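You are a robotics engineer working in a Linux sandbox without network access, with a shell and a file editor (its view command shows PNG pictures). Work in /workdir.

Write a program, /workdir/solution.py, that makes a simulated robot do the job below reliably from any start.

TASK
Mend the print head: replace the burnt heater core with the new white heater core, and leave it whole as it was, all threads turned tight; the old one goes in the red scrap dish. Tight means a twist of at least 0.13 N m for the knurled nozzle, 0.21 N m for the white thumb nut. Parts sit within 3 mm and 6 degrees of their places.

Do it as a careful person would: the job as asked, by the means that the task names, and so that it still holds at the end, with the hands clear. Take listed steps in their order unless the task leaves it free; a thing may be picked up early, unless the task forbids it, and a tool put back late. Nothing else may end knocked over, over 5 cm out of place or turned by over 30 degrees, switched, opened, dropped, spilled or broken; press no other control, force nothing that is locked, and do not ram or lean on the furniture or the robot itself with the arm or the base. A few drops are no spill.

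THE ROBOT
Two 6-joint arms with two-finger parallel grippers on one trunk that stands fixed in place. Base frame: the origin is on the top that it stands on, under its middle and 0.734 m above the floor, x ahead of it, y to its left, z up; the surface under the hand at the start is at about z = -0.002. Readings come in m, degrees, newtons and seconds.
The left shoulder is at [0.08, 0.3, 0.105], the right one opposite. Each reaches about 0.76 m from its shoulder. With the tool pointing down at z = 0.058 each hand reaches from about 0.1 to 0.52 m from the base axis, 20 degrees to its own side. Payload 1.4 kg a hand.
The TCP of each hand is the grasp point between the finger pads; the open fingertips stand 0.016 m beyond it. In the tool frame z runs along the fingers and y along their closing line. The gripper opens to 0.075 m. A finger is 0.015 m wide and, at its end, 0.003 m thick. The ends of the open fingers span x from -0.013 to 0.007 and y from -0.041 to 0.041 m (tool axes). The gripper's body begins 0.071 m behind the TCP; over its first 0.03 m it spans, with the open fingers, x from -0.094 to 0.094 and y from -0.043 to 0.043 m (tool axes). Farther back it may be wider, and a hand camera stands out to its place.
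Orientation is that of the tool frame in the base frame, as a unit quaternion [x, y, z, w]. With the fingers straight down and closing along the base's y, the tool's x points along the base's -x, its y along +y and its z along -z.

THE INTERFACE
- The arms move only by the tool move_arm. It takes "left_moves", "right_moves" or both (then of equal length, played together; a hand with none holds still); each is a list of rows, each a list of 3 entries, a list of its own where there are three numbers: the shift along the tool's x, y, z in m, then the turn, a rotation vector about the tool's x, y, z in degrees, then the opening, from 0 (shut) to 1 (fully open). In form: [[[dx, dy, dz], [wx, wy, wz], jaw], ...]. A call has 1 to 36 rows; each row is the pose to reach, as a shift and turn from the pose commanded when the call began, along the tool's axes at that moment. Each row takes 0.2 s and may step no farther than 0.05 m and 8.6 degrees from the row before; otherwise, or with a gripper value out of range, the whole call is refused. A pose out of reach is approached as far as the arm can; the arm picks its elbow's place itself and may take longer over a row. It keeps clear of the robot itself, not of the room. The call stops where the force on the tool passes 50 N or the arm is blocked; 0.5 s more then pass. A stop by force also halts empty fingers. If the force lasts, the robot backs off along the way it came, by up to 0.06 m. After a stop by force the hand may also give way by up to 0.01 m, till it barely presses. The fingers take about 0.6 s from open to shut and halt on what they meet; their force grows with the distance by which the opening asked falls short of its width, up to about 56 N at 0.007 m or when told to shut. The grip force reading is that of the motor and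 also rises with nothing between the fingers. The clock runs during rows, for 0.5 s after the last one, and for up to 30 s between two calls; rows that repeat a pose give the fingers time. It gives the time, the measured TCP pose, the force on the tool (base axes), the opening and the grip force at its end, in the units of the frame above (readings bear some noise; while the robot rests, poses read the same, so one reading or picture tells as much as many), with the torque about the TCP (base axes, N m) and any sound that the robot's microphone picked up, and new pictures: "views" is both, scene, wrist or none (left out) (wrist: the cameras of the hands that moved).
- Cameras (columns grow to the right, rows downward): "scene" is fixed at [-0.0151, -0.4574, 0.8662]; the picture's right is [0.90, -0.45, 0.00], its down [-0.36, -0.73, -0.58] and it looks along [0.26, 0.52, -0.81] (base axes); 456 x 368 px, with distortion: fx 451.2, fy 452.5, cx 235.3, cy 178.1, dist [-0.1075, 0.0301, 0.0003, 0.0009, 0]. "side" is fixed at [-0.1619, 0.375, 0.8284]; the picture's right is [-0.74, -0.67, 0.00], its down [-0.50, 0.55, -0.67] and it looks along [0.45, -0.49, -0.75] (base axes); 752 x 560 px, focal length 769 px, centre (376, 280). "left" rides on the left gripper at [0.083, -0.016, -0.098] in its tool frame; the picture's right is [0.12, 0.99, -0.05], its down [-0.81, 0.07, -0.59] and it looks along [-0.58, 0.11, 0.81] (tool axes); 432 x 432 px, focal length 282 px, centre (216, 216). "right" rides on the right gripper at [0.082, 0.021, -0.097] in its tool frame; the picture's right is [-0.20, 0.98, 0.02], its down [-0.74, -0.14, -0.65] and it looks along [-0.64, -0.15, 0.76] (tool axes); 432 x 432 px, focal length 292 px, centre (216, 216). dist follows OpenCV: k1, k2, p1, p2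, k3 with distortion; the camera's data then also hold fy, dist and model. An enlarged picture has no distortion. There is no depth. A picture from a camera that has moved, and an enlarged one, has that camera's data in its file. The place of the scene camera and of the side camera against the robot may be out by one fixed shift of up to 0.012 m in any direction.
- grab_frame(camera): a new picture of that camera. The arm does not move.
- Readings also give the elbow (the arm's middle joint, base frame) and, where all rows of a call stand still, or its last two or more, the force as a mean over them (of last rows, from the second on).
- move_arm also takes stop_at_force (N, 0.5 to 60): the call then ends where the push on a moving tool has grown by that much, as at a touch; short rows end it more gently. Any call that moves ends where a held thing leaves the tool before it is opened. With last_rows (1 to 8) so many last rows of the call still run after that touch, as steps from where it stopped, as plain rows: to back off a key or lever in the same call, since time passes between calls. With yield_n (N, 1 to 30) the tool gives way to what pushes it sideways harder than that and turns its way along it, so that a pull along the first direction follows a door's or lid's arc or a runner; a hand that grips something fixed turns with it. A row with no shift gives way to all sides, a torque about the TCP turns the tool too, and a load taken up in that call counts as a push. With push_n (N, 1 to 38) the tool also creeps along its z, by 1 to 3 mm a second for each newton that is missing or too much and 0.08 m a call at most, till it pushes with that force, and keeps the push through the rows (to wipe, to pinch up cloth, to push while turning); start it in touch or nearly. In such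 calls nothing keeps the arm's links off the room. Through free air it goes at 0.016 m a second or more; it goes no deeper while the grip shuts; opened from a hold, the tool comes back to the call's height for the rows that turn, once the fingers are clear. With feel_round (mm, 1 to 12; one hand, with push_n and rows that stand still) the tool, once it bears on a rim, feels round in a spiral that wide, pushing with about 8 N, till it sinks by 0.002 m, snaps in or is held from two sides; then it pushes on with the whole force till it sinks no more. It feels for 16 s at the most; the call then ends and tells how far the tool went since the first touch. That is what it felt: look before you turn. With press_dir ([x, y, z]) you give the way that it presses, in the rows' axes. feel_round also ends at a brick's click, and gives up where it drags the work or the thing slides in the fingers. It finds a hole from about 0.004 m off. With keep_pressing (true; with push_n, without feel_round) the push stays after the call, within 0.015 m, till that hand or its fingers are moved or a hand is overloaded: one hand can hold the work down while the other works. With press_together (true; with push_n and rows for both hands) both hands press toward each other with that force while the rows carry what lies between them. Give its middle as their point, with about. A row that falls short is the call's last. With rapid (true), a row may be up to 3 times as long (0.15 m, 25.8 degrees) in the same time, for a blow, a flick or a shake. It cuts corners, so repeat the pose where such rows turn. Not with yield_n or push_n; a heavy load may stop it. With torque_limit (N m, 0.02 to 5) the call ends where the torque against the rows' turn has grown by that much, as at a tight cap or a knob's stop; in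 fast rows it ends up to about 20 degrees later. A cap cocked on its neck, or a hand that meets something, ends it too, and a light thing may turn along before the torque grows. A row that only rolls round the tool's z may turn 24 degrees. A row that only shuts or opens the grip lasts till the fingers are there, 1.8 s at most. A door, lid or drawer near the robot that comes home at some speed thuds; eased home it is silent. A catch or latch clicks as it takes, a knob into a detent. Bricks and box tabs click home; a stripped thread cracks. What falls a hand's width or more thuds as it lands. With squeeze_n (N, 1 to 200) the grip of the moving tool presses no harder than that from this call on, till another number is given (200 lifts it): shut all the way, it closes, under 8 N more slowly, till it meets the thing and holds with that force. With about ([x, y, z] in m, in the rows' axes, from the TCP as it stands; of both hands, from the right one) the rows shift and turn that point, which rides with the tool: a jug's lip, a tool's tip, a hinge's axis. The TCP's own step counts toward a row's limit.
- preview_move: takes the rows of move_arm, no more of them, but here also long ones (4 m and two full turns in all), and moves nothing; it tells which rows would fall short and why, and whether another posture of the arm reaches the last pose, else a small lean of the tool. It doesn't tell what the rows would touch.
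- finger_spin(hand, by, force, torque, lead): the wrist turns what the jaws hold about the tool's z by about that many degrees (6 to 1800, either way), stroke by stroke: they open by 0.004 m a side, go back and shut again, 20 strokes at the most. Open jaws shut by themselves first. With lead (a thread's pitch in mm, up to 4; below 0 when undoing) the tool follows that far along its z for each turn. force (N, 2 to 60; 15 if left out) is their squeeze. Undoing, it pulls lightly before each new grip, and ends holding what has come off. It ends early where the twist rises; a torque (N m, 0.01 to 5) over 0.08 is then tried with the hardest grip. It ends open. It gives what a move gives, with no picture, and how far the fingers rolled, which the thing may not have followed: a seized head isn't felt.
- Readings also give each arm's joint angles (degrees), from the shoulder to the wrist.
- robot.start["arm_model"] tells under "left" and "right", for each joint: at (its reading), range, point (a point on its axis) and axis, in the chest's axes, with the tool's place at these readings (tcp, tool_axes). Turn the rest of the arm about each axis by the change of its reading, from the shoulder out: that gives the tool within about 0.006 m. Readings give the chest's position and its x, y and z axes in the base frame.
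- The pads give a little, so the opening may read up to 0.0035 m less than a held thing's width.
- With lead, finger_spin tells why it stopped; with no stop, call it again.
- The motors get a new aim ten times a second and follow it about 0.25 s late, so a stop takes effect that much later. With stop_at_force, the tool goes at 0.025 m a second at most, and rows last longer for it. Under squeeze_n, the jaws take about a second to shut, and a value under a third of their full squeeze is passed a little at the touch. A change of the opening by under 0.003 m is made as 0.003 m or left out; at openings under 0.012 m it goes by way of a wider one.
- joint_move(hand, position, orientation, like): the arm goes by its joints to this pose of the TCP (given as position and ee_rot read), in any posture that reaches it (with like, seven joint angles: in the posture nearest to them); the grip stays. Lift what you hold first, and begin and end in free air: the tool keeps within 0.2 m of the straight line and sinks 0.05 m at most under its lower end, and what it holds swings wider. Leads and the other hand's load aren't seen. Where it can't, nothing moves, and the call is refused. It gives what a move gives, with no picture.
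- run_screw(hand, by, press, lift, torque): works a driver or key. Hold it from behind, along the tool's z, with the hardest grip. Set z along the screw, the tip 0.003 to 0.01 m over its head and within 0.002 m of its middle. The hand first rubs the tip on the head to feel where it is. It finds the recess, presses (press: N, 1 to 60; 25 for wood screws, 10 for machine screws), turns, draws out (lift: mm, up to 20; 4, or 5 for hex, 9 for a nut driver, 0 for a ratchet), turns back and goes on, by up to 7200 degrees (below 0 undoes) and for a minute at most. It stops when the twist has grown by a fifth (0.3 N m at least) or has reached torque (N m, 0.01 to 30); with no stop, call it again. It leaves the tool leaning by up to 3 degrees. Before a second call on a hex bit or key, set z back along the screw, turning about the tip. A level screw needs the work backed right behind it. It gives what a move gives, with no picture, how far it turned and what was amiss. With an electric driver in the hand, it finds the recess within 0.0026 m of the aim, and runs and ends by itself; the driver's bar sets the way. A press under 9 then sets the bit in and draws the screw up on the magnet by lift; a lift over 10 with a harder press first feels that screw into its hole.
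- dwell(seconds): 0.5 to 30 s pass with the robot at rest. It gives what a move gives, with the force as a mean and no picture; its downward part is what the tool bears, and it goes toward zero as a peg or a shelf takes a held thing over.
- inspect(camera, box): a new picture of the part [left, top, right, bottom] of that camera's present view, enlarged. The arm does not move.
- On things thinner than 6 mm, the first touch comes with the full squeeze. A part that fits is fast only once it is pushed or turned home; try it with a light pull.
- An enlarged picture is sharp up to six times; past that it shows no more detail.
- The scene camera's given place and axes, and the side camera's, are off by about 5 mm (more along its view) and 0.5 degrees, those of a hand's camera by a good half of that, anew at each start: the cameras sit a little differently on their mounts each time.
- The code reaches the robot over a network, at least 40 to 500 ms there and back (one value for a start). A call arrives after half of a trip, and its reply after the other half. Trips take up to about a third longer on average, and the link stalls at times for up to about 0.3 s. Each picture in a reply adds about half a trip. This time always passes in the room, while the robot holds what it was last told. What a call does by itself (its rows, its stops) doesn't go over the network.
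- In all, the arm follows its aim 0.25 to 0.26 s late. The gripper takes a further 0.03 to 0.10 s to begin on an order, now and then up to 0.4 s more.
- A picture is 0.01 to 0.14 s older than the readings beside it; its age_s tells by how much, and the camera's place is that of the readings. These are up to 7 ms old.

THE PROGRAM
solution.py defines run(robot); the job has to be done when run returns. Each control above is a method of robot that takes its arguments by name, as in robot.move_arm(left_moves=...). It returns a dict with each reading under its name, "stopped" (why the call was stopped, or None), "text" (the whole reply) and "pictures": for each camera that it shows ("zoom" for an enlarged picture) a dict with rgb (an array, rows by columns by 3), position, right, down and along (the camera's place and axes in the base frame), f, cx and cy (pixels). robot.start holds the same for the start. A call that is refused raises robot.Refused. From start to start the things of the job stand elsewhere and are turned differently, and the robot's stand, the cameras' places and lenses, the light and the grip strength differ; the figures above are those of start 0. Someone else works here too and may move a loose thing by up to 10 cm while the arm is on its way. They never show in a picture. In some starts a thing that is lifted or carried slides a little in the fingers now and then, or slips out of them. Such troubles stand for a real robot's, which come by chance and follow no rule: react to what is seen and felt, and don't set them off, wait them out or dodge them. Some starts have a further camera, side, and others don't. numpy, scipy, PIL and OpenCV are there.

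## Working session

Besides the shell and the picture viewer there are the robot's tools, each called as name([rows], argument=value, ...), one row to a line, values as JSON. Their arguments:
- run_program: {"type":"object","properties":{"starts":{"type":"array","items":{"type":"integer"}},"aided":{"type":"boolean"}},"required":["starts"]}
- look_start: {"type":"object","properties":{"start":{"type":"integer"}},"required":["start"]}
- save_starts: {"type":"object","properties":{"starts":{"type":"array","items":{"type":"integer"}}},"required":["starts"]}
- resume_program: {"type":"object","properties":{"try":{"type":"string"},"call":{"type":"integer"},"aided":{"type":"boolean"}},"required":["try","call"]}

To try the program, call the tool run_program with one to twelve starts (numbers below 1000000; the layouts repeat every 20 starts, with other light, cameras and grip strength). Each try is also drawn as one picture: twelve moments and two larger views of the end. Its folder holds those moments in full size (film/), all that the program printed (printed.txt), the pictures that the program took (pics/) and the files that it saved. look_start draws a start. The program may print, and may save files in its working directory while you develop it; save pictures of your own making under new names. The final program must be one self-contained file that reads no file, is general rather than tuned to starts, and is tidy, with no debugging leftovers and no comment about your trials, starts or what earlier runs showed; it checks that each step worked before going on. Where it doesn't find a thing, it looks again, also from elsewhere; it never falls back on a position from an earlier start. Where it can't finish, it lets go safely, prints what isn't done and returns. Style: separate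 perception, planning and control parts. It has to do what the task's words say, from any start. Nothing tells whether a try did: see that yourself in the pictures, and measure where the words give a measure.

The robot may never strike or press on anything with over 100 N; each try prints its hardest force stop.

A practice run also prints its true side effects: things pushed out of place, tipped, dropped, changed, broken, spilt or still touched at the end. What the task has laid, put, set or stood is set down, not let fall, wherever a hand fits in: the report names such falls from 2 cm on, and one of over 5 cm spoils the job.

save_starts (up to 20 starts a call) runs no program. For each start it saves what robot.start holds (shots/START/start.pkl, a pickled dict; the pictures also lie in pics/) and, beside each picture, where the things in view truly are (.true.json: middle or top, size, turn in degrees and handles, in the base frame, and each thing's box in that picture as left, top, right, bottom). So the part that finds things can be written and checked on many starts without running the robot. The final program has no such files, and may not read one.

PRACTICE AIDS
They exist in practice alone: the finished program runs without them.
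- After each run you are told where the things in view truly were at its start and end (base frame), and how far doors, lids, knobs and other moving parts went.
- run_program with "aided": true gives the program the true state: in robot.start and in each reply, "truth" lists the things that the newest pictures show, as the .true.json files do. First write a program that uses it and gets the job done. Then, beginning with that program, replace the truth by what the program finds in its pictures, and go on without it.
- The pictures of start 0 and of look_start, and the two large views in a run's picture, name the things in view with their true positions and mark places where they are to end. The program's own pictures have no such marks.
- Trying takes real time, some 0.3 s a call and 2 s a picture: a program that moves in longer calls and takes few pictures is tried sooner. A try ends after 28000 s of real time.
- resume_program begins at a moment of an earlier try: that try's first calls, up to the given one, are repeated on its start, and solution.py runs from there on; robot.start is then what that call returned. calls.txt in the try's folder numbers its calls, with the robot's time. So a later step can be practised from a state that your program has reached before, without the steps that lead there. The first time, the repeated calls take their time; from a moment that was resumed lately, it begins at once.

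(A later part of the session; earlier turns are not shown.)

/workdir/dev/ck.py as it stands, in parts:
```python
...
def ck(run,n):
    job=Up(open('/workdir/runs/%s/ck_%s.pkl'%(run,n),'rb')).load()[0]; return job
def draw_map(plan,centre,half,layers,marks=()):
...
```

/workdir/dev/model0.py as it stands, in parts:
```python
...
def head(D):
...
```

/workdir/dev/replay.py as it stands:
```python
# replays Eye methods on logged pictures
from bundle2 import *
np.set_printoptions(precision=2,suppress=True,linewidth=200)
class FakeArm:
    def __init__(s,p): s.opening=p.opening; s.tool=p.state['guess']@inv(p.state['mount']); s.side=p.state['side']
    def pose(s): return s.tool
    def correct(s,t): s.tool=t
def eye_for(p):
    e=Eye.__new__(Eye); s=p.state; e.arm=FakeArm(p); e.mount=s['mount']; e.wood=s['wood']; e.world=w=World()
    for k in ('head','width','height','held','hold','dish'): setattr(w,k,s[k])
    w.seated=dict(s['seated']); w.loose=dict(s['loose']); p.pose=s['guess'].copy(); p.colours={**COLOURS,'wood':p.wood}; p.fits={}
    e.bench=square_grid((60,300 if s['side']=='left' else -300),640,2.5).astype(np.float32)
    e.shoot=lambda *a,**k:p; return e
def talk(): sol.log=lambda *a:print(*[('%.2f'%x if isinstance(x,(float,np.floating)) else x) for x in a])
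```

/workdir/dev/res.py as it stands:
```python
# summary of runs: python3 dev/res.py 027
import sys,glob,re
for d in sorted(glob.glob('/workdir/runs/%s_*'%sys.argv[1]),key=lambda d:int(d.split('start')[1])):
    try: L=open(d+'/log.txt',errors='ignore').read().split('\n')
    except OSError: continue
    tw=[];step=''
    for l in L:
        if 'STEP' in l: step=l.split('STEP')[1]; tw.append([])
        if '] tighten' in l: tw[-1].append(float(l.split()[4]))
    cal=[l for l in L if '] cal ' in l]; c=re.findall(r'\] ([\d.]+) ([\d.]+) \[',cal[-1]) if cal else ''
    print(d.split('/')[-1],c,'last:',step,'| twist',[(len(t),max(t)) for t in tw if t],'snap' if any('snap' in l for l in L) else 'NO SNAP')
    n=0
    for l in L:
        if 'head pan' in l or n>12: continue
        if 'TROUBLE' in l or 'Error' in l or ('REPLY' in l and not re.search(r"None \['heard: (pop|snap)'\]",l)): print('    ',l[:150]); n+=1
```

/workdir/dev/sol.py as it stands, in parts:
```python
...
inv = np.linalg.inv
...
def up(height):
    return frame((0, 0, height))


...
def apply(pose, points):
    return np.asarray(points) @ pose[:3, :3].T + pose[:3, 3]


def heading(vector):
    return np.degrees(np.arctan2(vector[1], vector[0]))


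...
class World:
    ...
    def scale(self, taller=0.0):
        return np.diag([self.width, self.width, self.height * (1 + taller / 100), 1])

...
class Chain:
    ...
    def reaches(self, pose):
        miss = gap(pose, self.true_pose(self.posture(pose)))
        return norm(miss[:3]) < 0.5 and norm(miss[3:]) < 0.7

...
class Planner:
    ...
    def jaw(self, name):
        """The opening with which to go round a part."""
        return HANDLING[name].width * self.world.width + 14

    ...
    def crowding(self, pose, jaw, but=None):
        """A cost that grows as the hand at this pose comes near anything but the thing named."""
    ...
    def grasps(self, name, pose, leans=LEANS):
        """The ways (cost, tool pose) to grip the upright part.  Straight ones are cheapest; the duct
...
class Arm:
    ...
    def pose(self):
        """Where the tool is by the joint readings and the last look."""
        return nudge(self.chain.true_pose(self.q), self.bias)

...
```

run_program(starts=[300,302,303,304,305,307,308,309,310,313,317,319])

```text
start 300: the program ran to its end; ended at 1163 s after 627 calls; force stops 0; side effects: none; picture: runs/030_start300/film.png
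truly, at the start (base frame, m): white heater core middle [0.224, 0.083, 0.004], turned 162.0 degrees; black fan duct middle [0.293, -0.03, 0.085], turned -84.0 degrees; silicone cover middle [0.291, -0.017, 0.088], turned -84.0 degrees; white thumb nut middle [0.295, -0.058, 0.097], turned 180.0 degrees; red scrap dish top [0.216, -0.106, 0.002], turned 23.0 degrees; fan bracket middle [0.341, 0.295, 0.007], turned -15.0 degrees; yellow thumb nut middle [0.251, 0.264, 0.004], turned -116.0 degrees; silica bead jar middle [0.55, -0.385, 0.059], turned -154.0 degrees; yellow thumb nut middle [0.25, 0.361, 0.004], turned -100.0 degrees; control board leaflet middle [0.554, 0.507, 0.141], turned -84.0 degrees; blue heat sink middle [0.203, 0.44, 0.011], turned -63.0 degrees; red scrap dish middle [0.216, -0.106, 0.01], turned 23.0 degrees; print head leaflet middle [0.513, 0.003, 0.141], turned -87.0 degrees; red honeycomb divider middle [0.714, -0.354, 0.17], turned 58.0 degrees; heat sink strip middle [0.166, 0.507, 0.001], turned -63.0 degrees; stepper driver middle [0.365, 0.614, 0.003], turned -84.0 degrees
truly, at the end (base frame, m): white heater core middle [0.291, -0.018, 0.081], turned 55.0 degrees; black fan duct middle [0.293, -0.031, 0.085], turned -84.0 degrees; knurled nozzle middle [0.291, -0.017, 0.095], turned -55.0 degrees; silicone cover middle [0.291, -0.017, 0.088], turned -90.0 degrees; white thumb nut middle [0.295, -0.058, 0.096], turned -61.0 degrees; burnt heater core middle [0.215, -0.107, 0.008], turned -69.0 degrees; red scrap dish top [0.216, -0.106, 0.002], turned 23.0 degrees; fan bracket middle [0.341, 0.295, 0.007], turned -15.0 degrees; yellow thumb nut middle [0.251, 0.264, 0.004], turned -116.0 degrees; yellow thumb nut middle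 [0.25, 0.361, 0.004], turned -100.0 degrees; print head leaflet middle [0.513, 0.003, 0.141], turned -87.0 degrees; red scrap dish middle [0.216, -0.106, 0.01], turned 23.0 degrees; blue heat sink middle [0.203, 0.44, 0.011], turned -63.0 degrees; control board leaflet middle [0.554, 0.507, 0.141], turned -84.0 degrees; heat sink strip middle [0.166, 0.507, 0.001], turned -63.0 degrees

start 302: the program ran to its end; ended at 1151 s after 580 calls; force stops 0; side effects: none; picture: runs/030_start302/film.png
truly, at the start (base frame, m): white heater core middle [0.153, -0.042, -0.003], turned -171.0 degrees; black fan duct middle [0.257, -0.113, 0.082], turned -89.0 degrees; silicone cover middle [0.256, -0.101, 0.086], turned -89.0 degrees; white thumb nut middle [0.256, -0.139, 0.096], turned -60.0 degrees; red scrap dish top [0.289, 0.023, -0.005], turned 143.0 degrees; fan bracket middle [0.334, 0.232, 0.0], turned 42.0 degrees; control board leaflet middle [0.563, 0.373, 0.134], turned -89.0 degrees; blue heat sink middle [0.243, 0.312, 0.004], turned -63.0 degrees; print head leaflet middle [0.553, -0.155, 0.134], turned -82.0 degrees; blue heat sink middle [0.221, 0.354, 0.004], turned -63.0 degrees; heat sink strip middle [0.208, 0.375, -0.006], turned -63.0 degrees; yellow thumb nut middle [0.162, 0.233, -0.002], turned -59.0 degrees; yellow thumb nut middle [0.171, 0.168, -0.002], turned -115.0 degrees; alcohol spray bottle middle [0.505, -0.566, 0.108], turned -68.0 degrees; red scrap dish middle [0.289, 0.023, 0.002], turned 143.0 degrees
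truly, at the end (base frame, m): white heater core middle [0.256, -0.101, 0.078], turned -124.0 degrees; black fan duct middle [0.257, -0.113, 0.083], turned -89.0 degrees; knurled nozzle middle [0.256, -0.101, 0.093], turned 172.0 degrees; silicone cover middle [0.256, -0.101, 0.086], turned -87.0 degrees; white thumb nut middle [0.256, -0.139, 0.095], turned -54.0 degrees; burnt heater core middle [0.291, 0.023, 0.001], turned -170.0 degrees; red scrap dish top [0.289, 0.023, -0.005], turned 143.0 degrees; blue heat sink middle [0.243, 0.312, 0.004], turned -63.0 degrees; fan bracket middle [0.334, 0.232, 0.0], turned 42.0 degrees; control board leaflet middle [0.563, 0.373, 0.134], turned -89.0 degrees; blue heat sink middle [0.221, 0.354, 0.004], turned -63.0 degrees; heat sink strip middle [0.208, 0.375, -0.006], turned -63.0 degrees; yellow thumb nut middle [0.162, 0.233, -0.002], turned -59.0 degrees; yellow thumb nut middle [0.171, 0.168, -0.002], turned -115.0 degrees; red scrap dish middle [0.289, 0.023, 0.002], turned 143.0 degrees; print head leaflet middle [0.553, -0.155, 0.134], turned -82.0 degrees

start 303: the program ran to its end; ended at 1131 s after 598 calls; force stops 0; side effects: none; picture: runs/030_start303/film.png
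truly, at the start (base frame, m): white heater core middle [0.328, -0.11, 0.002], turned -172.0 degrees; black fan duct middle [0.277, -0.033, 0.077], turned -78.0 degrees; knurled nozzle middle [0.274, -0.021, 0.086], turned -78.0 degrees; silicone cover middle [0.274, -0.021, 0.08], turned -78.0 degrees; white thumb nut middle [0.281, -0.057, 0.088], turned -78.0 degrees; red scrap dish top [0.177, 0.026, 0.0], turned 180.0 degrees; fan bracket middle [0.276, 0.239, 0.005], turned 44.0 degrees; control board leaflet middle [0.501, 0.478, 0.119], turned -72.0 degrees; yellow thumb nut middle [0.196, 0.263, 0.002], turned -57.0 degrees; yellow thumb nut middle [0.192, 0.212, 0.002], turned -78.0 degrees; blue heat sink middle [0.168, 0.384, 0.008], turned -78.0 degrees; heat sink strip middle [0.162, 0.406, 0.0], turned -78.0 degrees; red honeycomb divider middle [0.677, -0.37, 0.156], turned -16.0 degrees; print head leaflet middle [0.549, -0.039, 0.119], turned -61.0 degrees; red scrap dish middle [0.177, 0.026, 0.007], turned 180.0 degrees
truly, at the end (base frame, m): white heater core middle [0.274, -0.022, 0.073], turned -170.0 degrees; black fan duct middle [0.277, -0.033, 0.077], turned -78.0 degrees; knurled nozzle middle [0.274, -0.021, 0.086], turned -34.0 degrees; silicone cover middle [0.274, -0.021, 0.08], turned -152.0 degrees; white thumb nut middle [0.281, -0.057, 0.088], turned 26.0 degrees; burnt heater core middle [0.176, 0.022, 0.006], turned -91.0 degrees; red scrap dish top [0.177, 0.026, 0.0], turned 180.0 degrees; fan bracket middle [0.276, 0.239, 0.005], turned 44.0 degrees; control board leaflet middle [0.501, 0.478, 0.119], turned -72.0 degrees; yellow thumb nut middle [0.196, 0.263, 0.002], turned -57.0 degrees; yellow thumb nut middle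 [0.192, 0.212, 0.002], turned -78.0 degrees; blue heat sink middle [0.168, 0.384, 0.008], turned -78.0 degrees; heat sink strip middle [0.162, 0.406, 0.0], turned -78.0 degrees; red scrap dish middle [0.177, 0.026, 0.007], turned 180.0 degrees; print head leaflet middle [0.549, -0.039, 0.119], turned -61.0 degrees

start 304: the program ran to its end; ended at 1031 s after 564 calls; force stops 0; side effects: none; picture: runs/030_start304/film.png
truly, at the start (base frame, m): white heater core middle [0.465, 0.286, 0.001], turned -174.0 degrees; black fan duct middle [0.345, 0.167, 0.079], turned -149.0 degrees; silicone cover middle [0.356, 0.174, 0.082], turned -149.0 degrees; white thumb nut middle [0.321, 0.153, 0.091], turned 163.0 degrees; red scrap dish top [0.201, 0.219, 0.0], turned -179.0 degrees; yellow thumb nut middle [0.519, 0.314, 0.002], turned -104.0 degrees; red scrap dish middle [0.201, 0.219, 0.007], turned -179.0 degrees; yellow thumb nut middle [0.612, 0.335, 0.002], turned -131.0 degrees; alcohol spray bottle middle [0.539, 0.504, 0.111], turned -80.0 degrees; print head leaflet middle [0.427, -0.053, 0.14], turned -157.0 degrees; fan bracket middle [0.677, 0.26, 0.004], turned -88.0 degrees; blue heat sink middle [0.666, 0.464, 0.008], turned 178.0 degrees; blue heat sink middle [0.718, 0.462, 0.008], turned 178.0 degrees; heat sink strip middle [0.744, 0.463, -0.001], turned 178.0 degrees; blue heat sink middle [0.769, 0.46, 0.008], turned 178.0 degrees
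truly, at the end (base frame, m): white heater core middle [0.356, 0.174, 0.076], turned 134.0 degrees; black fan duct middle [0.345, 0.166, 0.08], turned -149.0 degrees; knurled nozzle middle [0.356, 0.174, 0.089], turned -128.0 degrees; silicone cover middle [0.356, 0.174, 0.082], turned -155.0 degrees; white thumb nut middle [0.321, 0.153, 0.091], turned -18.0 degrees; burnt heater core middle [0.2, 0.22, 0.005], turned 70.0 degrees; red scrap dish top [0.201, 0.219, 0.0], turned -179.0 degrees; print head leaflet middle [0.427, -0.053, 0.14], turned -157.0 degrees; red scrap dish middle [0.201, 0.219, 0.007], turned -179.0 degrees

start 305: the program ran to its end; ended at 1169 s after 568 calls; force stops 0; side effects: none; picture: runs/030_start305/film.png
truly, at the start (base frame, m): white heater core middle [0.249, -0.206, -0.003], turned -131.0 degrees; black fan duct middle [0.24, -0.08, 0.071], turned -97.0 degrees; silicone cover middle [0.241, -0.069, 0.075], turned -97.0 degrees; white thumb nut middle [0.236, -0.105, 0.083], turned -115.0 degrees; red scrap dish top [0.245, 0.083, -0.005], turned -151.0 degrees; print head leaflet middle [0.494, -0.201, 0.113], turned -100.0 degrees; control board leaflet middle [0.575, 0.329, 0.113], turned -97.0 degrees; yellow thumb nut middle [0.255, 0.275, -0.003], turned -136.0 degrees; fan bracket middle [0.389, 0.148, 0.0], turned -45.0 degrees; stepper driver middle [0.443, 0.462, -0.004], turned -56.0 degrees; yellow thumb nut middle [0.269, 0.181, -0.003], turned -97.0 degrees; blue heat sink middle [0.223, 0.363, 0.004], turned -116.0 degrees; blue heat sink middle [0.242, 0.404, 0.004], turned -116.0 degrees; blue heat sink middle [0.203, 0.322, 0.004], turned -116.0 degrees; heat sink strip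 middle [0.211, 0.343, -0.005], turned -116.0 degrees; stepper driver middle [0.286, 0.469, -0.004], turned -69.0 degrees
truly, at the end (base frame, m): white heater core middle [0.24, -0.068, 0.068], turned -16.0 degrees; black fan duct middle [0.239, -0.081, 0.072], turned -96.0 degrees; knurled nozzle middle [0.241, -0.069, 0.081], turned 97.0 degrees; silicone cover middle [0.241, -0.069, 0.075], turned -97.0 degrees; white thumb nut middle [0.236, -0.105, 0.082], turned 66.0 degrees; burnt heater core middle [0.245, 0.082, 0.001], turned -128.0 degrees; red scrap dish top [0.245, 0.083, -0.005], turned -151.0 degrees; yellow thumb nut middle [0.255, 0.275, -0.003], turned -136.0 degrees; blue heat sink middle [0.223, 0.363, 0.004], turned -116.0 degrees; blue heat sink middle [0.203, 0.322, 0.004], turned -116.0 degrees; blue heat sink middle [0.242, 0.404, 0.004], turned -116.0 degrees; control board leaflet middle [0.575, 0.329, 0.113], turned -97.0 degrees; blue heat sink middle [0.183, 0.281, 0.004], turned -116.0 degrees; yellow thumb nut middle [0.269, 0.181, -0.003], turned -97.0 degrees; heat sink strip middle [0.211, 0.343, -0.005], turned -116.0 degrees; fan bracket middle [0.389, 0.148, 0.0], turned -45.0 degrees

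start 307: the program ran to its end; ended at 1077 s after 569 calls; force stops 0; side effects: none; picture: runs/030_start307/film.png
truly, at the start (base frame, m): white heater core middle [0.447, 0.3, 0.002], turned -163.0 degrees; black fan duct middle [0.27, 0.12, 0.074], turned -167.0 degrees; silicone cover middle [0.281, 0.123, 0.077], turned -167.0 degrees; white thumb nut middle [0.246, 0.116, 0.085], turned -167.0 degrees; red scrap dish top [0.26, 0.273, 0.0], turned -126.0 degrees; yellow thumb nut middle [0.47, 0.19, 0.002], turned -126.0 degrees; red scrap dish middle [0.26, 0.273, 0.006], turned -126.0 degrees; print head leaflet middle [0.331, -0.13, 0.128], turned -165.0 degrees; yellow thumb nut middle [0.512, 0.212, 0.002], turned 172.0 degrees; silica bead jar middle [0.615, 0.356, 0.051], turned 165.0 degrees; blue heat sink middle [0.651, 0.245, 0.008], turned -147.0 degrees; fan bracket middle [0.604, 0.095, 0.005], turned -67.0 degrees; blue heat sink middle [0.688, 0.269, 0.008], turned -147.0 degrees; heat sink strip middle [0.706, 0.283, 0.0], turned -147.0 degrees; blue heat sink middle [0.725, 0.294, 0.008], turned -147.0 degrees; blue heat sink middle [0.762, 0.318, 0.008], turned -147.0 degrees
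truly, at the end (base frame, m): white heater core middle [0.281, 0.123, 0.071], turned 157.0 degrees; black fan duct middle [0.269, 0.12, 0.074], turned -167.0 degrees; knurled nozzle middle [0.281, 0.123, 0.083], turned -33.0 degrees; silicone cover middle [0.281, 0.123, 0.077], turned 163.0 degrees; white thumb nut middle [0.246, 0.116, 0.085], turned -123.0 degrees; burnt heater core middle [0.258, 0.27, 0.005], turned 164.0 degrees; red scrap dish top [0.26, 0.273, 0.0], turned -126.0 degrees; print head leaflet middle [0.331, -0.13, 0.128], turned -165.0 degrees; red scrap dish middle [0.26, 0.273, 0.006], turned -126.0 degrees

start 308: the program ran to its end; ended at 1121 s after 589 calls; force stops 0; side effects: none; picture: runs/030_start308/film.png
truly, at the start (base frame, m): white heater core middle [0.352, -0.111, 0.001], turned 163.0 degrees; black fan duct middle [0.214, -0.092, 0.086], turned -99.0 degrees; silicone cover middle [0.215, -0.081, 0.089], turned -99.0 degrees; white thumb nut middle [0.209, -0.117, 0.1], turned 3.0 degrees; red scrap dish top [0.124, -0.013, -0.001], turned -129.0 degrees; fan bracket middle [0.336, 0.195, 0.004], turned -47.0 degrees; control board leaflet middle [0.563, 0.3, 0.113], turned -99.0 degrees; stepper driver middle [0.337, 0.414, 0.001], turned -132.0 degrees; blue heat sink middle [0.252, 0.311, 0.009], turned -99.0 degrees; print head leaflet middle [0.503, -0.154, 0.113], turned -92.0 degrees; blue heat sink middle [0.258, 0.356, 0.009], turned -99.0 degrees; blue heat sink middle [0.245, 0.266, 0.009], turned -99.0 degrees; heat sink strip middle [0.253, 0.334, -0.001], turned -99.0 degrees; blue heat sink middle [0.265, 0.401, 0.009], turned -99.0 degrees; stepper driver middle [0.439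, 0.465, 0.001], turned -79.0 degrees; stepper driver middle [0.38, 0.496, 0.001], turned -143.0 degrees
truly, at the end (base frame, m): black fan duct middle [0.213, -0.093, 0.086], turned -99.0 degrees; silicone cover middle [0.215, -0.081, 0.089], turned -98.0 degrees; white thumb nut middle [0.209, -0.117, 0.098], turned 6.0 degrees; burnt heater core middle [0.125, -0.015, 0.005], turned -45.0 degrees; red scrap dish top [0.124, -0.013, -0.001], turned -129.0 degrees; blue heat sink middle [0.252, 0.311, 0.009], turned -99.0 degrees; blue heat sink middle [0.245, 0.266, 0.009], turned -99.0 degrees; blue heat sink middle [0.258, 0.356, 0.009], turned -99.0 degrees; heat sink strip middle [0.253, 0.334, -0.001], turned -99.0 degrees; blue heat sink middle [0.265, 0.401, 0.009], turned -99.0 degrees; control board leaflet middle [0.563, 0.3, 0.113], turned -99.0 degrees; fan bracket middle [0.336, 0.195, 0.004], turned -47.0 degrees; stepper driver middle [0.337, 0.414, 0.001], turned -132.0 degrees; yellow thumb nut middle [0.197, 0.208, 0.002], turned -120.0 degrees; red fuse middle [0.205, 0.449, 0.011], turned -105.0 degrees; yellow thumb nut middle [0.278, 0.129, 0.002], turned -124.0 degrees

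start 309: the program ran to its end; ended at 1049 s after 572 calls; force stops 0; side effects: none; picture: runs/030_start309/film.png
truly, at the start (base frame, m): white heater core middle [0.397, 0.194, -0.004], turned 80.0 degrees; black fan duct middle [0.4, 0.111, 0.079], turned -166.0 degrees; silicone cover middle [0.412, 0.114, 0.082], turned -166.0 degrees; white thumb nut middle [0.374, 0.105, 0.091], turned -166.0 degrees; red scrap dish top [0.312, 0.302, -0.006], turned -2.0 degrees; red scrap dish middle [0.312, 0.302, 0.002], turned -2.0 degrees; print head leaflet middle [0.381, -0.159, 0.137], turned -179.0 degrees; silica bead jar middle [0.584, 0.169, 0.05], turned 174.0 degrees; yellow thumb nut middle [0.662, 0.229, -0.003], turned -151.0 degrees; yellow thumb nut middle [0.728, 0.261, -0.003], turned -153.0 degrees; fan bracket middle [0.692, 0.063, -0.001], turned -21.0 degrees
truly, at the end (base frame, m): white heater core middle [0.411, 0.114, 0.075], turned 85.0 degrees; black fan duct middle [0.4, 0.11, 0.079], turned -166.0 degrees; knurled nozzle middle [0.412, 0.114, 0.089], turned -157.0 degrees; silicone cover middle [0.412, 0.114, 0.082], turned -77.0 degrees; white thumb nut middle [0.374, 0.105, 0.091], turned -39.0 degrees; burnt heater core middle [0.309, 0.302, 0.001], turned -168.0 degrees; red scrap dish top [0.312, 0.302, -0.006], turned -2.0 degrees; print head leaflet middle [0.381, -0.159, 0.137], turned -179.0 degrees; silica bead jar middle [0.584, 0.169, 0.05], turned 174.0 degrees; red scrap dish middle [0.312, 0.302, 0.002], turned -2.0 degrees

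start 310: the program ran to its end; ended at 978 s after 560 calls; force stops 0; side effects: none; picture: runs/030_start310/film.png
truly, at the start (base frame, m): white heater core middle [0.282, 0.557, 0.002], turned 128.0 degrees; black fan duct middle [0.394, 0.352, 0.077], turned -145.0 degrees; knurled nozzle middle [0.403, 0.359, 0.086], turned 6.0 degrees; silicone cover middle [0.403, 0.359, 0.079], turned -145.0 degrees; white thumb nut middle [0.373, 0.338, 0.089], turned 103.0 degrees; red scrap dish top [0.229, 0.334, 0.0], turned -56.0 degrees; print head leaflet middle [0.428, 0.111, 0.116], turned -141.0 degrees; red scrap dish middle [0.229, 0.334, 0.007], turned -56.0 degrees; alcohol spray bottle middle [0.47, 0.533, 0.106], turned 168.0 degrees; fan bracket middle [0.653, 0.398, 0.005], turned -7.0 degrees; yellow thumb nut middle [0.567, 0.572, 0.002], turned -162.0 degrees; distilled water bottle middle [0.745, 0.212, 0.09], turned 115.0 degrees
truly, at the end (base frame, m): white heater core middle [0.403, 0.359, 0.073], turned 103.0 degrees; black fan duct middle [0.394, 0.351, 0.077], turned -145.0 degrees; knurled nozzle middle [0.403, 0.359, 0.086], turned -150.0 degrees; silicone cover middle [0.403, 0.359, 0.079], turned -146.0 degrees; white thumb nut middle [0.373, 0.338, 0.087], turned -68.0 degrees; burnt heater core middle [0.23, 0.334, 0.006], turned -68.0 degrees; red scrap dish top [0.229, 0.334, 0.0], turned -56.0 degrees; alcohol spray bottle middle [0.47, 0.533, 0.106], turned 168.0 degrees; print head leaflet middle [0.428, 0.111, 0.116], turned -141.0 degrees; red scrap dish middle [0.229, 0.334, 0.007], turned -56.0 degrees

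start 313: the program ran to its end; ended at 1127 s after 635 calls; force stops 0; side effects: none; picture: runs/030_start313/film.png
truly, at the start (base frame, m): white heater core middle [0.26, 0.278, -0.003], turned -97.0 degrees; black fan duct middle [0.287, 0.164, 0.086], turned -96.0 degrees; knurled nozzle middle [0.287, 0.177, 0.098], turned -11.0 degrees; silicone cover middle [0.287, 0.177, 0.09], turned -96.0 degrees; white thumb nut middle [0.283, 0.136, 0.1], turned 81.0 degrees; red scrap dish top [0.162, 0.052, -0.005], turned -79.0 degrees; fan bracket middle [0.399, 0.446, 0.001], turned -35.0 degrees; red honeycomb divider middle [0.505, -0.293, 0.163], turned 159.0 degrees; print head leaflet middle [0.52, 0.107, 0.126], turned -89.0 degrees; distilled water bottle middle [0.207, 0.456, 0.091], turned -26.0 degrees; yellow thumb nut middle [0.287, 0.5, -0.002], turned -73.0 degrees; red scrap dish middle [0.162, 0.052, 0.002], turned -79.0 degrees; control board leaflet middle [0.647, 0.636, 0.126], turned -96.0 degrees; heat sink strip middle [0.311, 0.688, -0.005], turned -80.0 degrees; blue heat sink middle [0.309, 0.714, 0.005], turned -80.0 degrees
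truly, at the end (base frame, m): white heater core middle [0.288, 0.177, 0.082], turned 150.0 degrees; black fan duct middle [0.287, 0.163, 0.086], turned -96.0 degrees; knurled nozzle middle [0.287, 0.177, 0.097], turned -71.0 degrees; silicone cover middle [0.287, 0.177, 0.09], turned -98.0 degrees; white thumb nut middle [0.283, 0.136, 0.099], turned 53.0 degrees; burnt heater core middle [0.163, 0.053, 0.001], turned -76.0 degrees; red scrap dish top [0.162, 0.052, -0.005], turned -79.0 degrees; red honeycomb divider middle [0.505, -0.293, 0.163], turned 159.0 degrees; print head leaflet middle [0.52, 0.107, 0.126], turned -89.0 degrees; red scrap dish middle [0.162, 0.052, 0.002], turned -79.0 degrees; distilled water bottle middle [0.207, 0.456, 0.091], turned -26.0 degrees

start 317: the program ran to its end; ended at 768 s after 456 calls; force stops 0; side effects: none; picture: runs/030_start317/film.png
truly, at the start (base frame, m): white heater core middle [0.371, -0.001, 0.001], turned 163.0 degrees; black fan duct middle [0.292, -0.003, 0.088], turned -79.0 degrees; knurled nozzle middle [0.289, 0.009, 0.1], turned 170.0 degrees; silicone cover middle [0.289, 0.009, 0.092], turned -79.0 degrees; white thumb nut middle [0.296, -0.029, 0.101], turned -178.0 degrees; red scrap dish top [0.198, -0.111, -0.001], turned -169.0 degrees; fan bracket middle [0.328, 0.346, 0.005], turned 15.0 degrees; distilled water bottle middle [0.365, -0.164, 0.094], turned 10.0 degrees; yellow thumb nut middle [0.212, 0.307, 0.002], turned -66.0 degrees; blue heat sink middle [0.232, 0.392, 0.009], turned -73.0 degrees; alcohol spray bottle middle [0.535, -0.349, 0.111], turned -35.0 degrees; red scrap dish middle [0.198, -0.111, 0.006], turned -169.0 degrees; control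 board leaflet middle [0.516, 0.529, 0.128], turned -79.0 degrees; heat sink strip middle [0.21, 0.462, -0.001], turned -73.0 degrees; print head leaflet middle [0.551, 0.009, 0.128], turned -78.0 degrees
truly, at the end (base frame, m): white heater core middle [0.371, -0.001, 0.001], turned 163.0 degrees; black fan duct middle [0.169, 0.088, 0.0], turned 12.0 degrees; knurled nozzle middle [0.2, 0.16, 0.004], turned -18.0 degrees; silicone cover middle [0.142, -0.021, 0.009], turned -88.0 degrees; white thumb nut middle [0.243, 0.128, 0.002], turned 141.0 degrees; burnt heater core middle [0.201, -0.116, 0.006], turned -54.0 degrees; red scrap dish top [0.198, -0.111, -0.001], turned -169.0 degrees; distilled water bottle middle [0.365, -0.164, 0.094], turned 10.0 degrees; alcohol spray bottle middle [0.535, -0.349, 0.111], turned -35.0 degrees; print head leaflet middle [0.551, 0.009, 0.128], turned -78.0 degrees; red scrap dish middle [0.198, -0.111, 0.006], turned -169.0 degrees
Stopped: the new core is not where it was.  Not done: fit the new core; fit the nozzle; fit the cover; fit the duct; fit the nut.

start 319: the program ran to its end; ended at 1275 s after 573 calls; force stops 0; side effects: none; picture: runs/030_start319/film.png
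truly, at the start (base frame, m): white heater core middle [0.497, 0.375, 0.006], turned -111.0 degrees; black fan duct middle [0.363, 0.161, 0.099], turned -149.0 degrees; knurled nozzle middle [0.374, 0.168, 0.111], turned -51.0 degrees; silicone cover middle [0.374, 0.168, 0.103], turned -149.0 degrees; white thumb nut middle [0.338, 0.147, 0.114], turned -162.0 degrees; red scrap dish top [0.318, 0.278, 0.003], turned -112.0 degrees; red scrap dish middle [0.318, 0.278, 0.01], turned -112.0 degrees; distilled water bottle middle [0.482, -0.267, 0.101], turned -94.0 degrees; yellow thumb nut middle [0.551, 0.384, 0.006], turned -158.0 degrees; yellow thumb nut middle [0.595, 0.406, 0.006], turned 173.0 degrees; silica bead jar middle [0.476, 0.542, 0.061], turned 86.0 degrees; fan bracket middle [0.617, 0.19, 0.009], turned -50.0 degrees; print head leaflet middle [0.388, -0.038, 0.133], turned -158.0 degrees; alcohol spray bottle middle [0.626, 0.553, 0.119], turned -139.0 degrees; blue heat sink middle [0.705, 0.404, 0.014], turned -115.0 degrees; blue heat sink middle [0.727, 0.452, 0.014], turned -115.0 degrees
truly, at the end (base frame, m): white heater core middle [0.374, 0.168, 0.095], turned -145.0 degrees; black fan duct middle [0.362, 0.161, 0.1], turned -149.0 degrees; knurled nozzle middle [0.374, 0.168, 0.111], turned -18.0 degrees; silicone cover middle [0.374, 0.168, 0.103], turned -166.0 degrees; white thumb nut middle [0.338, 0.147, 0.113], turned 52.0 degrees; burnt heater core middle [0.318, 0.278, 0.01], turned 154.0 degrees; red scrap dish top [0.318, 0.278, 0.003], turned -112.0 degrees; distilled water bottle middle [0.482, -0.267, 0.101], turned -94.0 degrees; print head leaflet middle [0.388, -0.038, 0.133], turned -158.0 degrees; red scrap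 dish middle [0.318, 0.278, 0.01], turned -112.0 degrees
```

```bash
cd /workdir; python3 dev/res.py 030 | cut -c1-220; grep -n "STEP fit the new core" runs/030_start317/log.txt; cat dev/rg.sh; cat dev/sh2.py
```

```text
030_start300 [('101.87', '99.99')] last:  fit the nut | twist [(17, 0.32), (6, 0.48)] snap
030_start302 [('96.55', '106.10')] last:  fit the nut | twist [(20, 0.27), (7, 0.42)] snap
     [299 p88] TROUBLE the nozzle is not where it was ['install', 'fetch', 'pick_up']
030_start303 [('90.42', '92.97')] last:  fit the nut | twist [(19, 0.27), (6, 0.43)] snap
     [395 p97] TROUBLE the cover is not where it was ['install', 'fetch', 'pick_up']
030_start304 [('103.11', '96.32')] last:  fit the nut | twist [(18, 0.31), (4, 0.45)] snap
030_start305 [('91.36', '92.39')] last:  fit the nut | twist [(23, 0.3), (6, 0.41)] snap
     [364 p94] TROUBLE the cover is not where it was ['install', 'fetch', 'pick_up']
     [539 p149] REPLY move_arm stopped in row 15 (right hand): the held thing left the tool; the commanded pose is now the measured one ['stopped in row 15
030_start307 [('88.58', '89.44')] last:  fit the nut | twist [(23, 0.29), (7, 0.43)] snap
030_start308 [('91.51', '105.01')] last:  fit the nut | twist [(31, 0.28), (6, 0.43)] snap
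     [566 p142] REPLY move_arm stopped in row 15 (right hand): the held thing left the tool; the commanded pose is now the measured one ['stopped in row 15
030_start309 [('97.73', '102.52')] last:  fit the nut | twist [(3, 0.33), (4, 0.43)] snap
030_start310 [('91.19', '91.75')] last:  fit the nut | twist [(5, 0.31), (9, 0.4)] snap
     [442 p122] TROUBLE the nut is not where it was ['install', 'fetch', 'pick_up']
     [451 p125] TROUBLE the nut is not where it was ['install', 'fetch', 'pick_up']
030_start313 [('103.50', '110.69')] last:  fit the nut | twist [(5, 0.34), (7, 0.51)] snap
     [440 p121] TROUBLE the cover does not go on ['install', 'put_on', 'slide_on']
030_start317 [('99.13', '109.00')] last:  fit the new core | twist [] NO SNAP
     [313 p79] TROUBLE the new core is not where it was ['install', 'fetch', 'pick_up']
     [335 p93] TROUBLE the new core is not where it was ['install', 'fetch', 'pick_up']
     [358 p108] TROUBLE the new core is not where it was ['install', 'fetch', 'pick_up']
     [381 p123] TROUBLE the new core is not where it was ['install', 'fetch', 'pick_up']
     [404 p138] TROUBLE the new core is not where it was ['install', 'fetch', 'pick_up']
     [427 p153] TROUBLE the new core is not where it was ['install', 'fetch', 'pick_up']
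     [450 p168] TROUBLE the new core is not where it was ['install', 'fetch', 'pick_up']
030_start319 [('106.41', '116.86')] last:  fit the nut | twist [(3, 0.34), (2, 0.39)] snap
234:[311 p78] STEP fit the new core
#!/bin/bash
# dev/rg.sh RUN from to 'exclude' width
grep -v "head pan\|${4:-zzzz}" /workdir/runs/$1/log.txt | awk -F'[][ ]' -v a=$2 -v b=$3 '$2>=a && $2<=b' | cut -c1-${5:-150} | tr -s ' ' | head -${6:-45}
# sh2.py cols size RUN:i,j RUN:i ...
from bundle2 import *
ims=[]
for a in sys.argv[3:]:
    r,sel=a.split(':'); r=r if 'start' in r else r.replace('_','_start'); L=load(r)
    ims+=[('%s %d %s'%(r.replace('start',''),i,L[i].name.split('<')[0]),draw(L[i],getattr(L[i],'fits',{}).values())) for s in sel.split(',') for i in range(int(s.split('-')[0]),int(s.split('-')[-1])+1)]
montage(ims,int(sys.argv[1]),size=int(sys.argv[2]))
```

```bash
cd /workdir && dev/rg.sh 030_start317 311 340 'route' 170 60; cd dev; python3 sh2.py 3 420 030_317:79,80,81,91,92,93
```

```text
[311 p78] spot 0.71 0.82
[311 p78] STEP fit the new core
[311 p78] CHECKPOINT 8 call 311 t 551.70
[311 p78] best cost 2.10 lean 0.00 q [ 55.38 29.26 73.99 77.12 89.47 -38.8 ]
[311 p78] best cost 101.15 lean 20.00 q [44.75 30.25 91.3 41.35 99.77 31.81]
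[313 p79] fit new core 0.00 0.81 [0. 0. 0. 0. 0. 0.] 0
[313 p79] fetch 0.00 [340.23 -22.5 -7.4 ] level -7.03 miss [-35.18 -22.92 -54.1 0.49 0.11 0.11]
[313 p79] TROUBLE the new core is not where it was ['install', 'fetch', 'pick_up']
[319 p80] peaks [4.42 3.88 3.83 2.99]
[319 p80] guess [ 375. -167.5]
[320 p81] fit new core 0.23 0.31 [-1.87 -0.84 0.03 0. -0. -2.03] 90
[320 p81] fit new core 0.11 0.09 [ 0.26 -0.47 0.16 0. 0. -0. ] 0
[320 p81] guess [430. 105.]
[321 p82] fit new core 0.16 0.03 [-1.07 -1.06 -0.5 0. -0. 0. ] 0
[321 p82] fit new core 0.24 0.38 [ 0.21 -0.57 -0.07 0. 0. -3.77] 90
[321 p82] guess [420. 147.5]
[322 p83] fit new core 0.16 0.06 [-0.68 1.19 -0.43 -0. 0. -0. ] 0
[322 p83] fit new core 0.24 0.36 [ 0.63 1.92 0.11 0. 0. -2.7 ] 90
[322 p83] guess [437.5 57.5]
[323 p84] fit new core 0.40 0.21 [-0.87 -0.83 0.12 -0. -0. 7.78] 90
[323 p84] fit new core 0.27 0.13 [-0.37 0.36 -0.2 -0. 0. 0. ] 0
[323 p84] guess [470. -87.5]
[324 p85] fit new core 0.08 0.23 [ 1.24 0.29 0.21 0. -0. -1.69] 90
[324 p85] fit new core 0.10 0.09 [ 0.39 0.23 0.05 -0. -0. -0. ] 0
[326 p86] peaks [10.71 7.19 6.02 5.38]
[326 p86] guess [245. 132.5]
[326 p86] guess [262.5 722.5]
[327 p87] fit new core 0.24 0.18 [ 0.47 -0.66 -0.56 -0. -0. 2.08] 90
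[327 p87] fit new core 0.54 0.02 [-0.97 -0.18 -0.03 -0. 0. 0. ] 0
[327 p87] guess [207.5 712.5]
[328 p88] fit new core 0.30 0.18 [ 0.43 -0.58 -0.44 0. 0. -2.32] 90
[328 p88] fit new core 0.38 0.09 [-0.47 -0.53 -0.11 0. 0. -0. ] 0
[328 p88] guess [252.5 612.5]
[329 p89] fit new core 0.24 0.16 [-0.5 -1.43 -0.94 -0. -0. 1.08] 90
[329 p89] fit new core 0.48 0.13 [-0.47 -0. 0.01 -0. 0. 0. ] 0
[329 p89] guess [212.5 622.5]
[330 p90] fit new core 0.23 0.22 [ 0.12 -1.19 -0.67 -0. 0. 0.29] 90
[330 p90] fit new core 0.37 0.07 [ 0.04 0.1 0.1 -0. -0. -0. ] 0
[332 p91] peaks [4.48 3.06 2.99 2.54]
[332 p91] guess [247.5 125. ]
[332 p91] guess [380. 0.]
[333 p92] fit new core 0.24 0.63 [ 0.18 1.77 -0.24 0. -0. 3.25] 90
[333 p92] fit new core 1.00 0.85 [ 0.11 -0.26 -1.39 -0. 0. 0. ] 0
[333 p92] best cost 112.07 lean 20.00 q [45.04 30.25 91.54 41.1 99.77 31.81]
[335 p93] fit new core 0.00 0.00 [0. 0. 0. 0. 0. 0.] 0
[335 p93] fetch 0.00 [353.96 14.78 -8.42] level -7.03 miss [-19.94 15.6 -51.83 0.35 0.13 0.02]
[335 p93] TROUBLE the new core is not where it was ['install', 'fetch', 'pick_up']
```

View /workdir/pics/a.png

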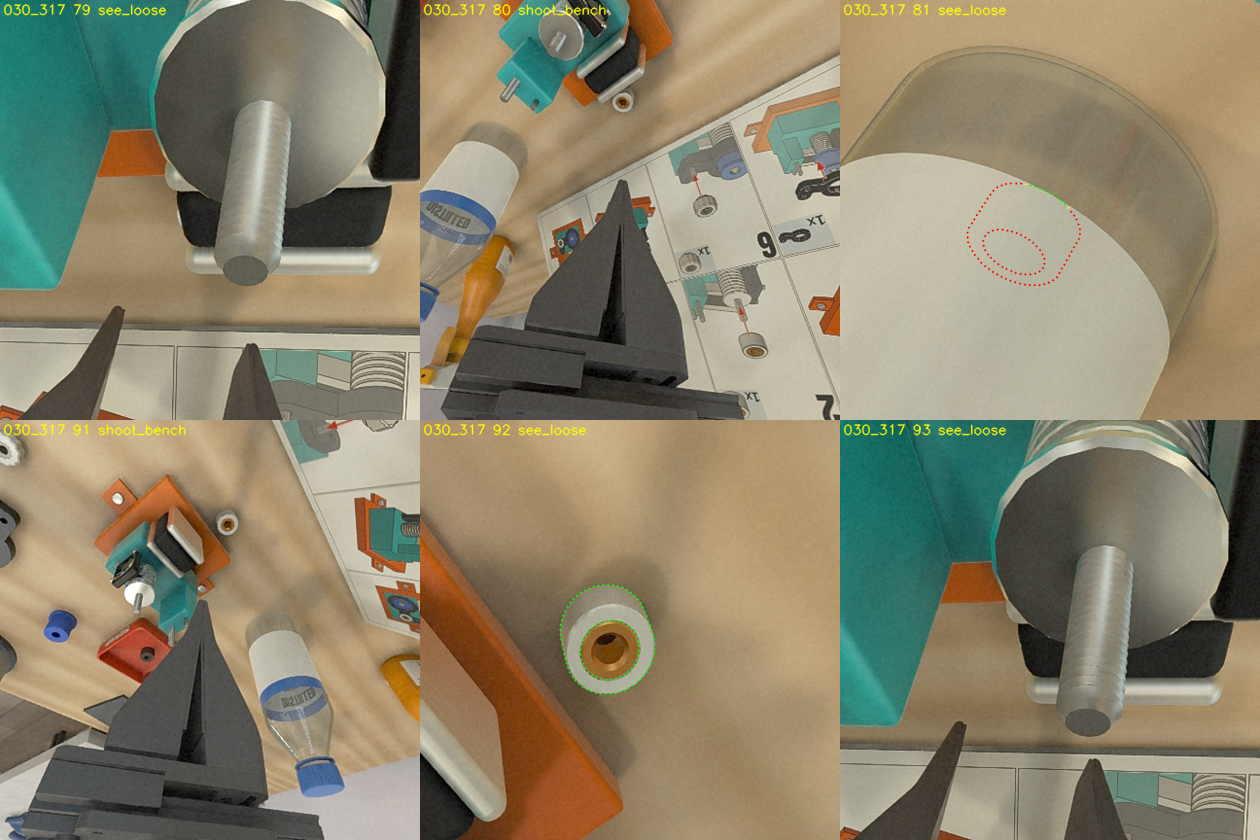

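```bash
cd /workdir && cat dev/ck.py; cat dev/t22.py | head -40
```

```text
# load a checkpoint offline
from replay import *
class Up(pickle.Unpickler):
    def persistent_load(s,i): return None if i=='robot' else getattr(sol,i)
def ck(run,n):
    job=Up(open('/workdir/runs/%s/ck_%s.pkl'%(run,n),'rb')).load()[0]; return job
def draw_map(plan,centre,half,layers,marks=()):
    ims=[]
    g=square_grid(centre,half,1.5)
    for z in layers:
        r=plan.map.room(np.dstack([g,np.full(g.shape[:2],z+plan.map.level)]))
        im=np.dstack([np.where(r>0,np.clip(120+3*r,0,255),40)]*3).astype(np.uint8)[::-1,::-1].copy()
        for (x,y,rad) in marks: cv2.circle(im,(int((centre[1]+half-y)/1.5),int((centre[0]+half-x)/1.5)),int(rad/1.5),(0,0,255))
        cv2.putText(im,str(z),(5,15),0,.5,(0,200,0)); ims.append(im)
    return np.hstack(ims)
from ck import *
for r in sys.argv[1:]:
    P=load(r.replace('_','_start')); print(r+':'+','.join(str(i) for i,p in enumerate(P) if 'search_part<recover' in p.name),end=' ')
```

```bash
cd /workdir/dev && cat > t23.py <<'E'
from ck import *
job=ck(sys.argv[1],8); w=job.worker; pl=w.plan; W=w.world; name='new core'; pose=W.loose[name]
print('core in head',apply(inv(W.head@W.scale()),pose[:3,3]), 'head',W.head[:3,3],heading(W.head[:3,0]))
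ways=pl.grasps(name,pose,pl.LEANS+pl.BACKWARD_LEANS)
n=len(pl.LEANS+pl.BACKWARD_LEANS)
print('     ',*['%9d'%l for l in pl.LEANS+pl.BACKWARD_LEANS])
for i,r in enumerate(pl.ROLLS):
    print('%5d'%r,*['%4d/%3d%s'%(pl.crowding(t,pl.jaw(name),name),pl.crowding(t,pl.jaw(name),'head'),' ' if pl.chain.reaches(t) and pl.chain.reaches(up(20)@t) else 'x') for c,t in ways[i*n:(i+1)*n]])
im=draw_map(pl,pose[:3,3],300,[6,40,80,140],[(pose[0,3],pose[1,3],10),(W.head[0,3],W.head[1,3],5)])
cv2.imwrite('/workdir/pics/a.png',im)
E
python3 t23.py 030_start317
```

```text
core in head [25.54 80.82 -1.26] head [292.75  12.02  -6.03] -78.95840135113491
              0         5        10        15        20        28        36       -10       -20       -30
 -105  274/ 62   267/ 66   230/ 72   190/ 77   168/ 83   113/ 93   113/105x  272/ 43   309/ 27   333/ 15 
  -90  239/ 59   228/ 65   225/ 71   186/ 75   187/ 81   144/ 90   137/101   236/ 44   256/ 23   282/ 22 
  -75  225/ 55   226/ 59   222/ 63   188/ 66   161/ 71   153/ 80   153/ 91   213/ 41   220/ 36   243/ 29x
  -60  194/ 45   190/ 44   210/ 50   189/ 52   165/ 55   156/ 64   159/ 72   182/ 38   203/ 42x  197/ 40x
  -45  162/ 32   164/ 33   172/ 35   180/ 36   185/ 38   190/ 45   199/ 53   158/ 28x  160/ 42x  156/ 42x
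  -30  146/ 19   157/ 23   161/ 24   168/ 27   175/ 28   198/ 36   213/ 36   124/ 20x  144/ 34x  152/ 43x
  -15  121/ 34   128/ 35   141/ 29   164/ 27   170/ 30   178/ 30   194/ 22   128/ 43x  137/ 52x  139/ 54x
    0  122/ 51   117/ 46   113/ 40   113/ 36   112/ 29   143/ 23   164/ 20   138/ 67x  152/ 82x  159/ 87x
   15  137/ 64   143/ 55   115/ 47   119/ 36   102/ 31   129/ 21   169/ 19   146/ 87x  160/102x  163/108x
   30  112/ 74   136/ 64   124/ 52   123/ 39    90/ 32   128/ 26   179/ 23   135/101x  150/119x  153/124x
   45  123/ 88   150/ 74   145/ 58   133/ 47   111/ 38   148/ 30   187/ 15   122/112x  135/128x  140/133x
   60  144/ 95   162/ 78   144/ 66   138/ 48   148/ 38   160/ 23   196/ 16   129/118   138/132x  142/136x
   75  132/ 93   160/ 78   176/ 62   173/ 47   158/ 36   168/ 24   198/ 20   146/117   156/131   155/134x
   90  192/ 85   183/ 70   182/ 57   166/ 45   165/ 37   166/ 29   185/ 23   165/106   174/122   177/128 
  105  190/ 74   184/ 66   183/ 55   182/ 46   157/ 39   147/ 30   182/ 35x  188/ 94   181/108   184/114 
```

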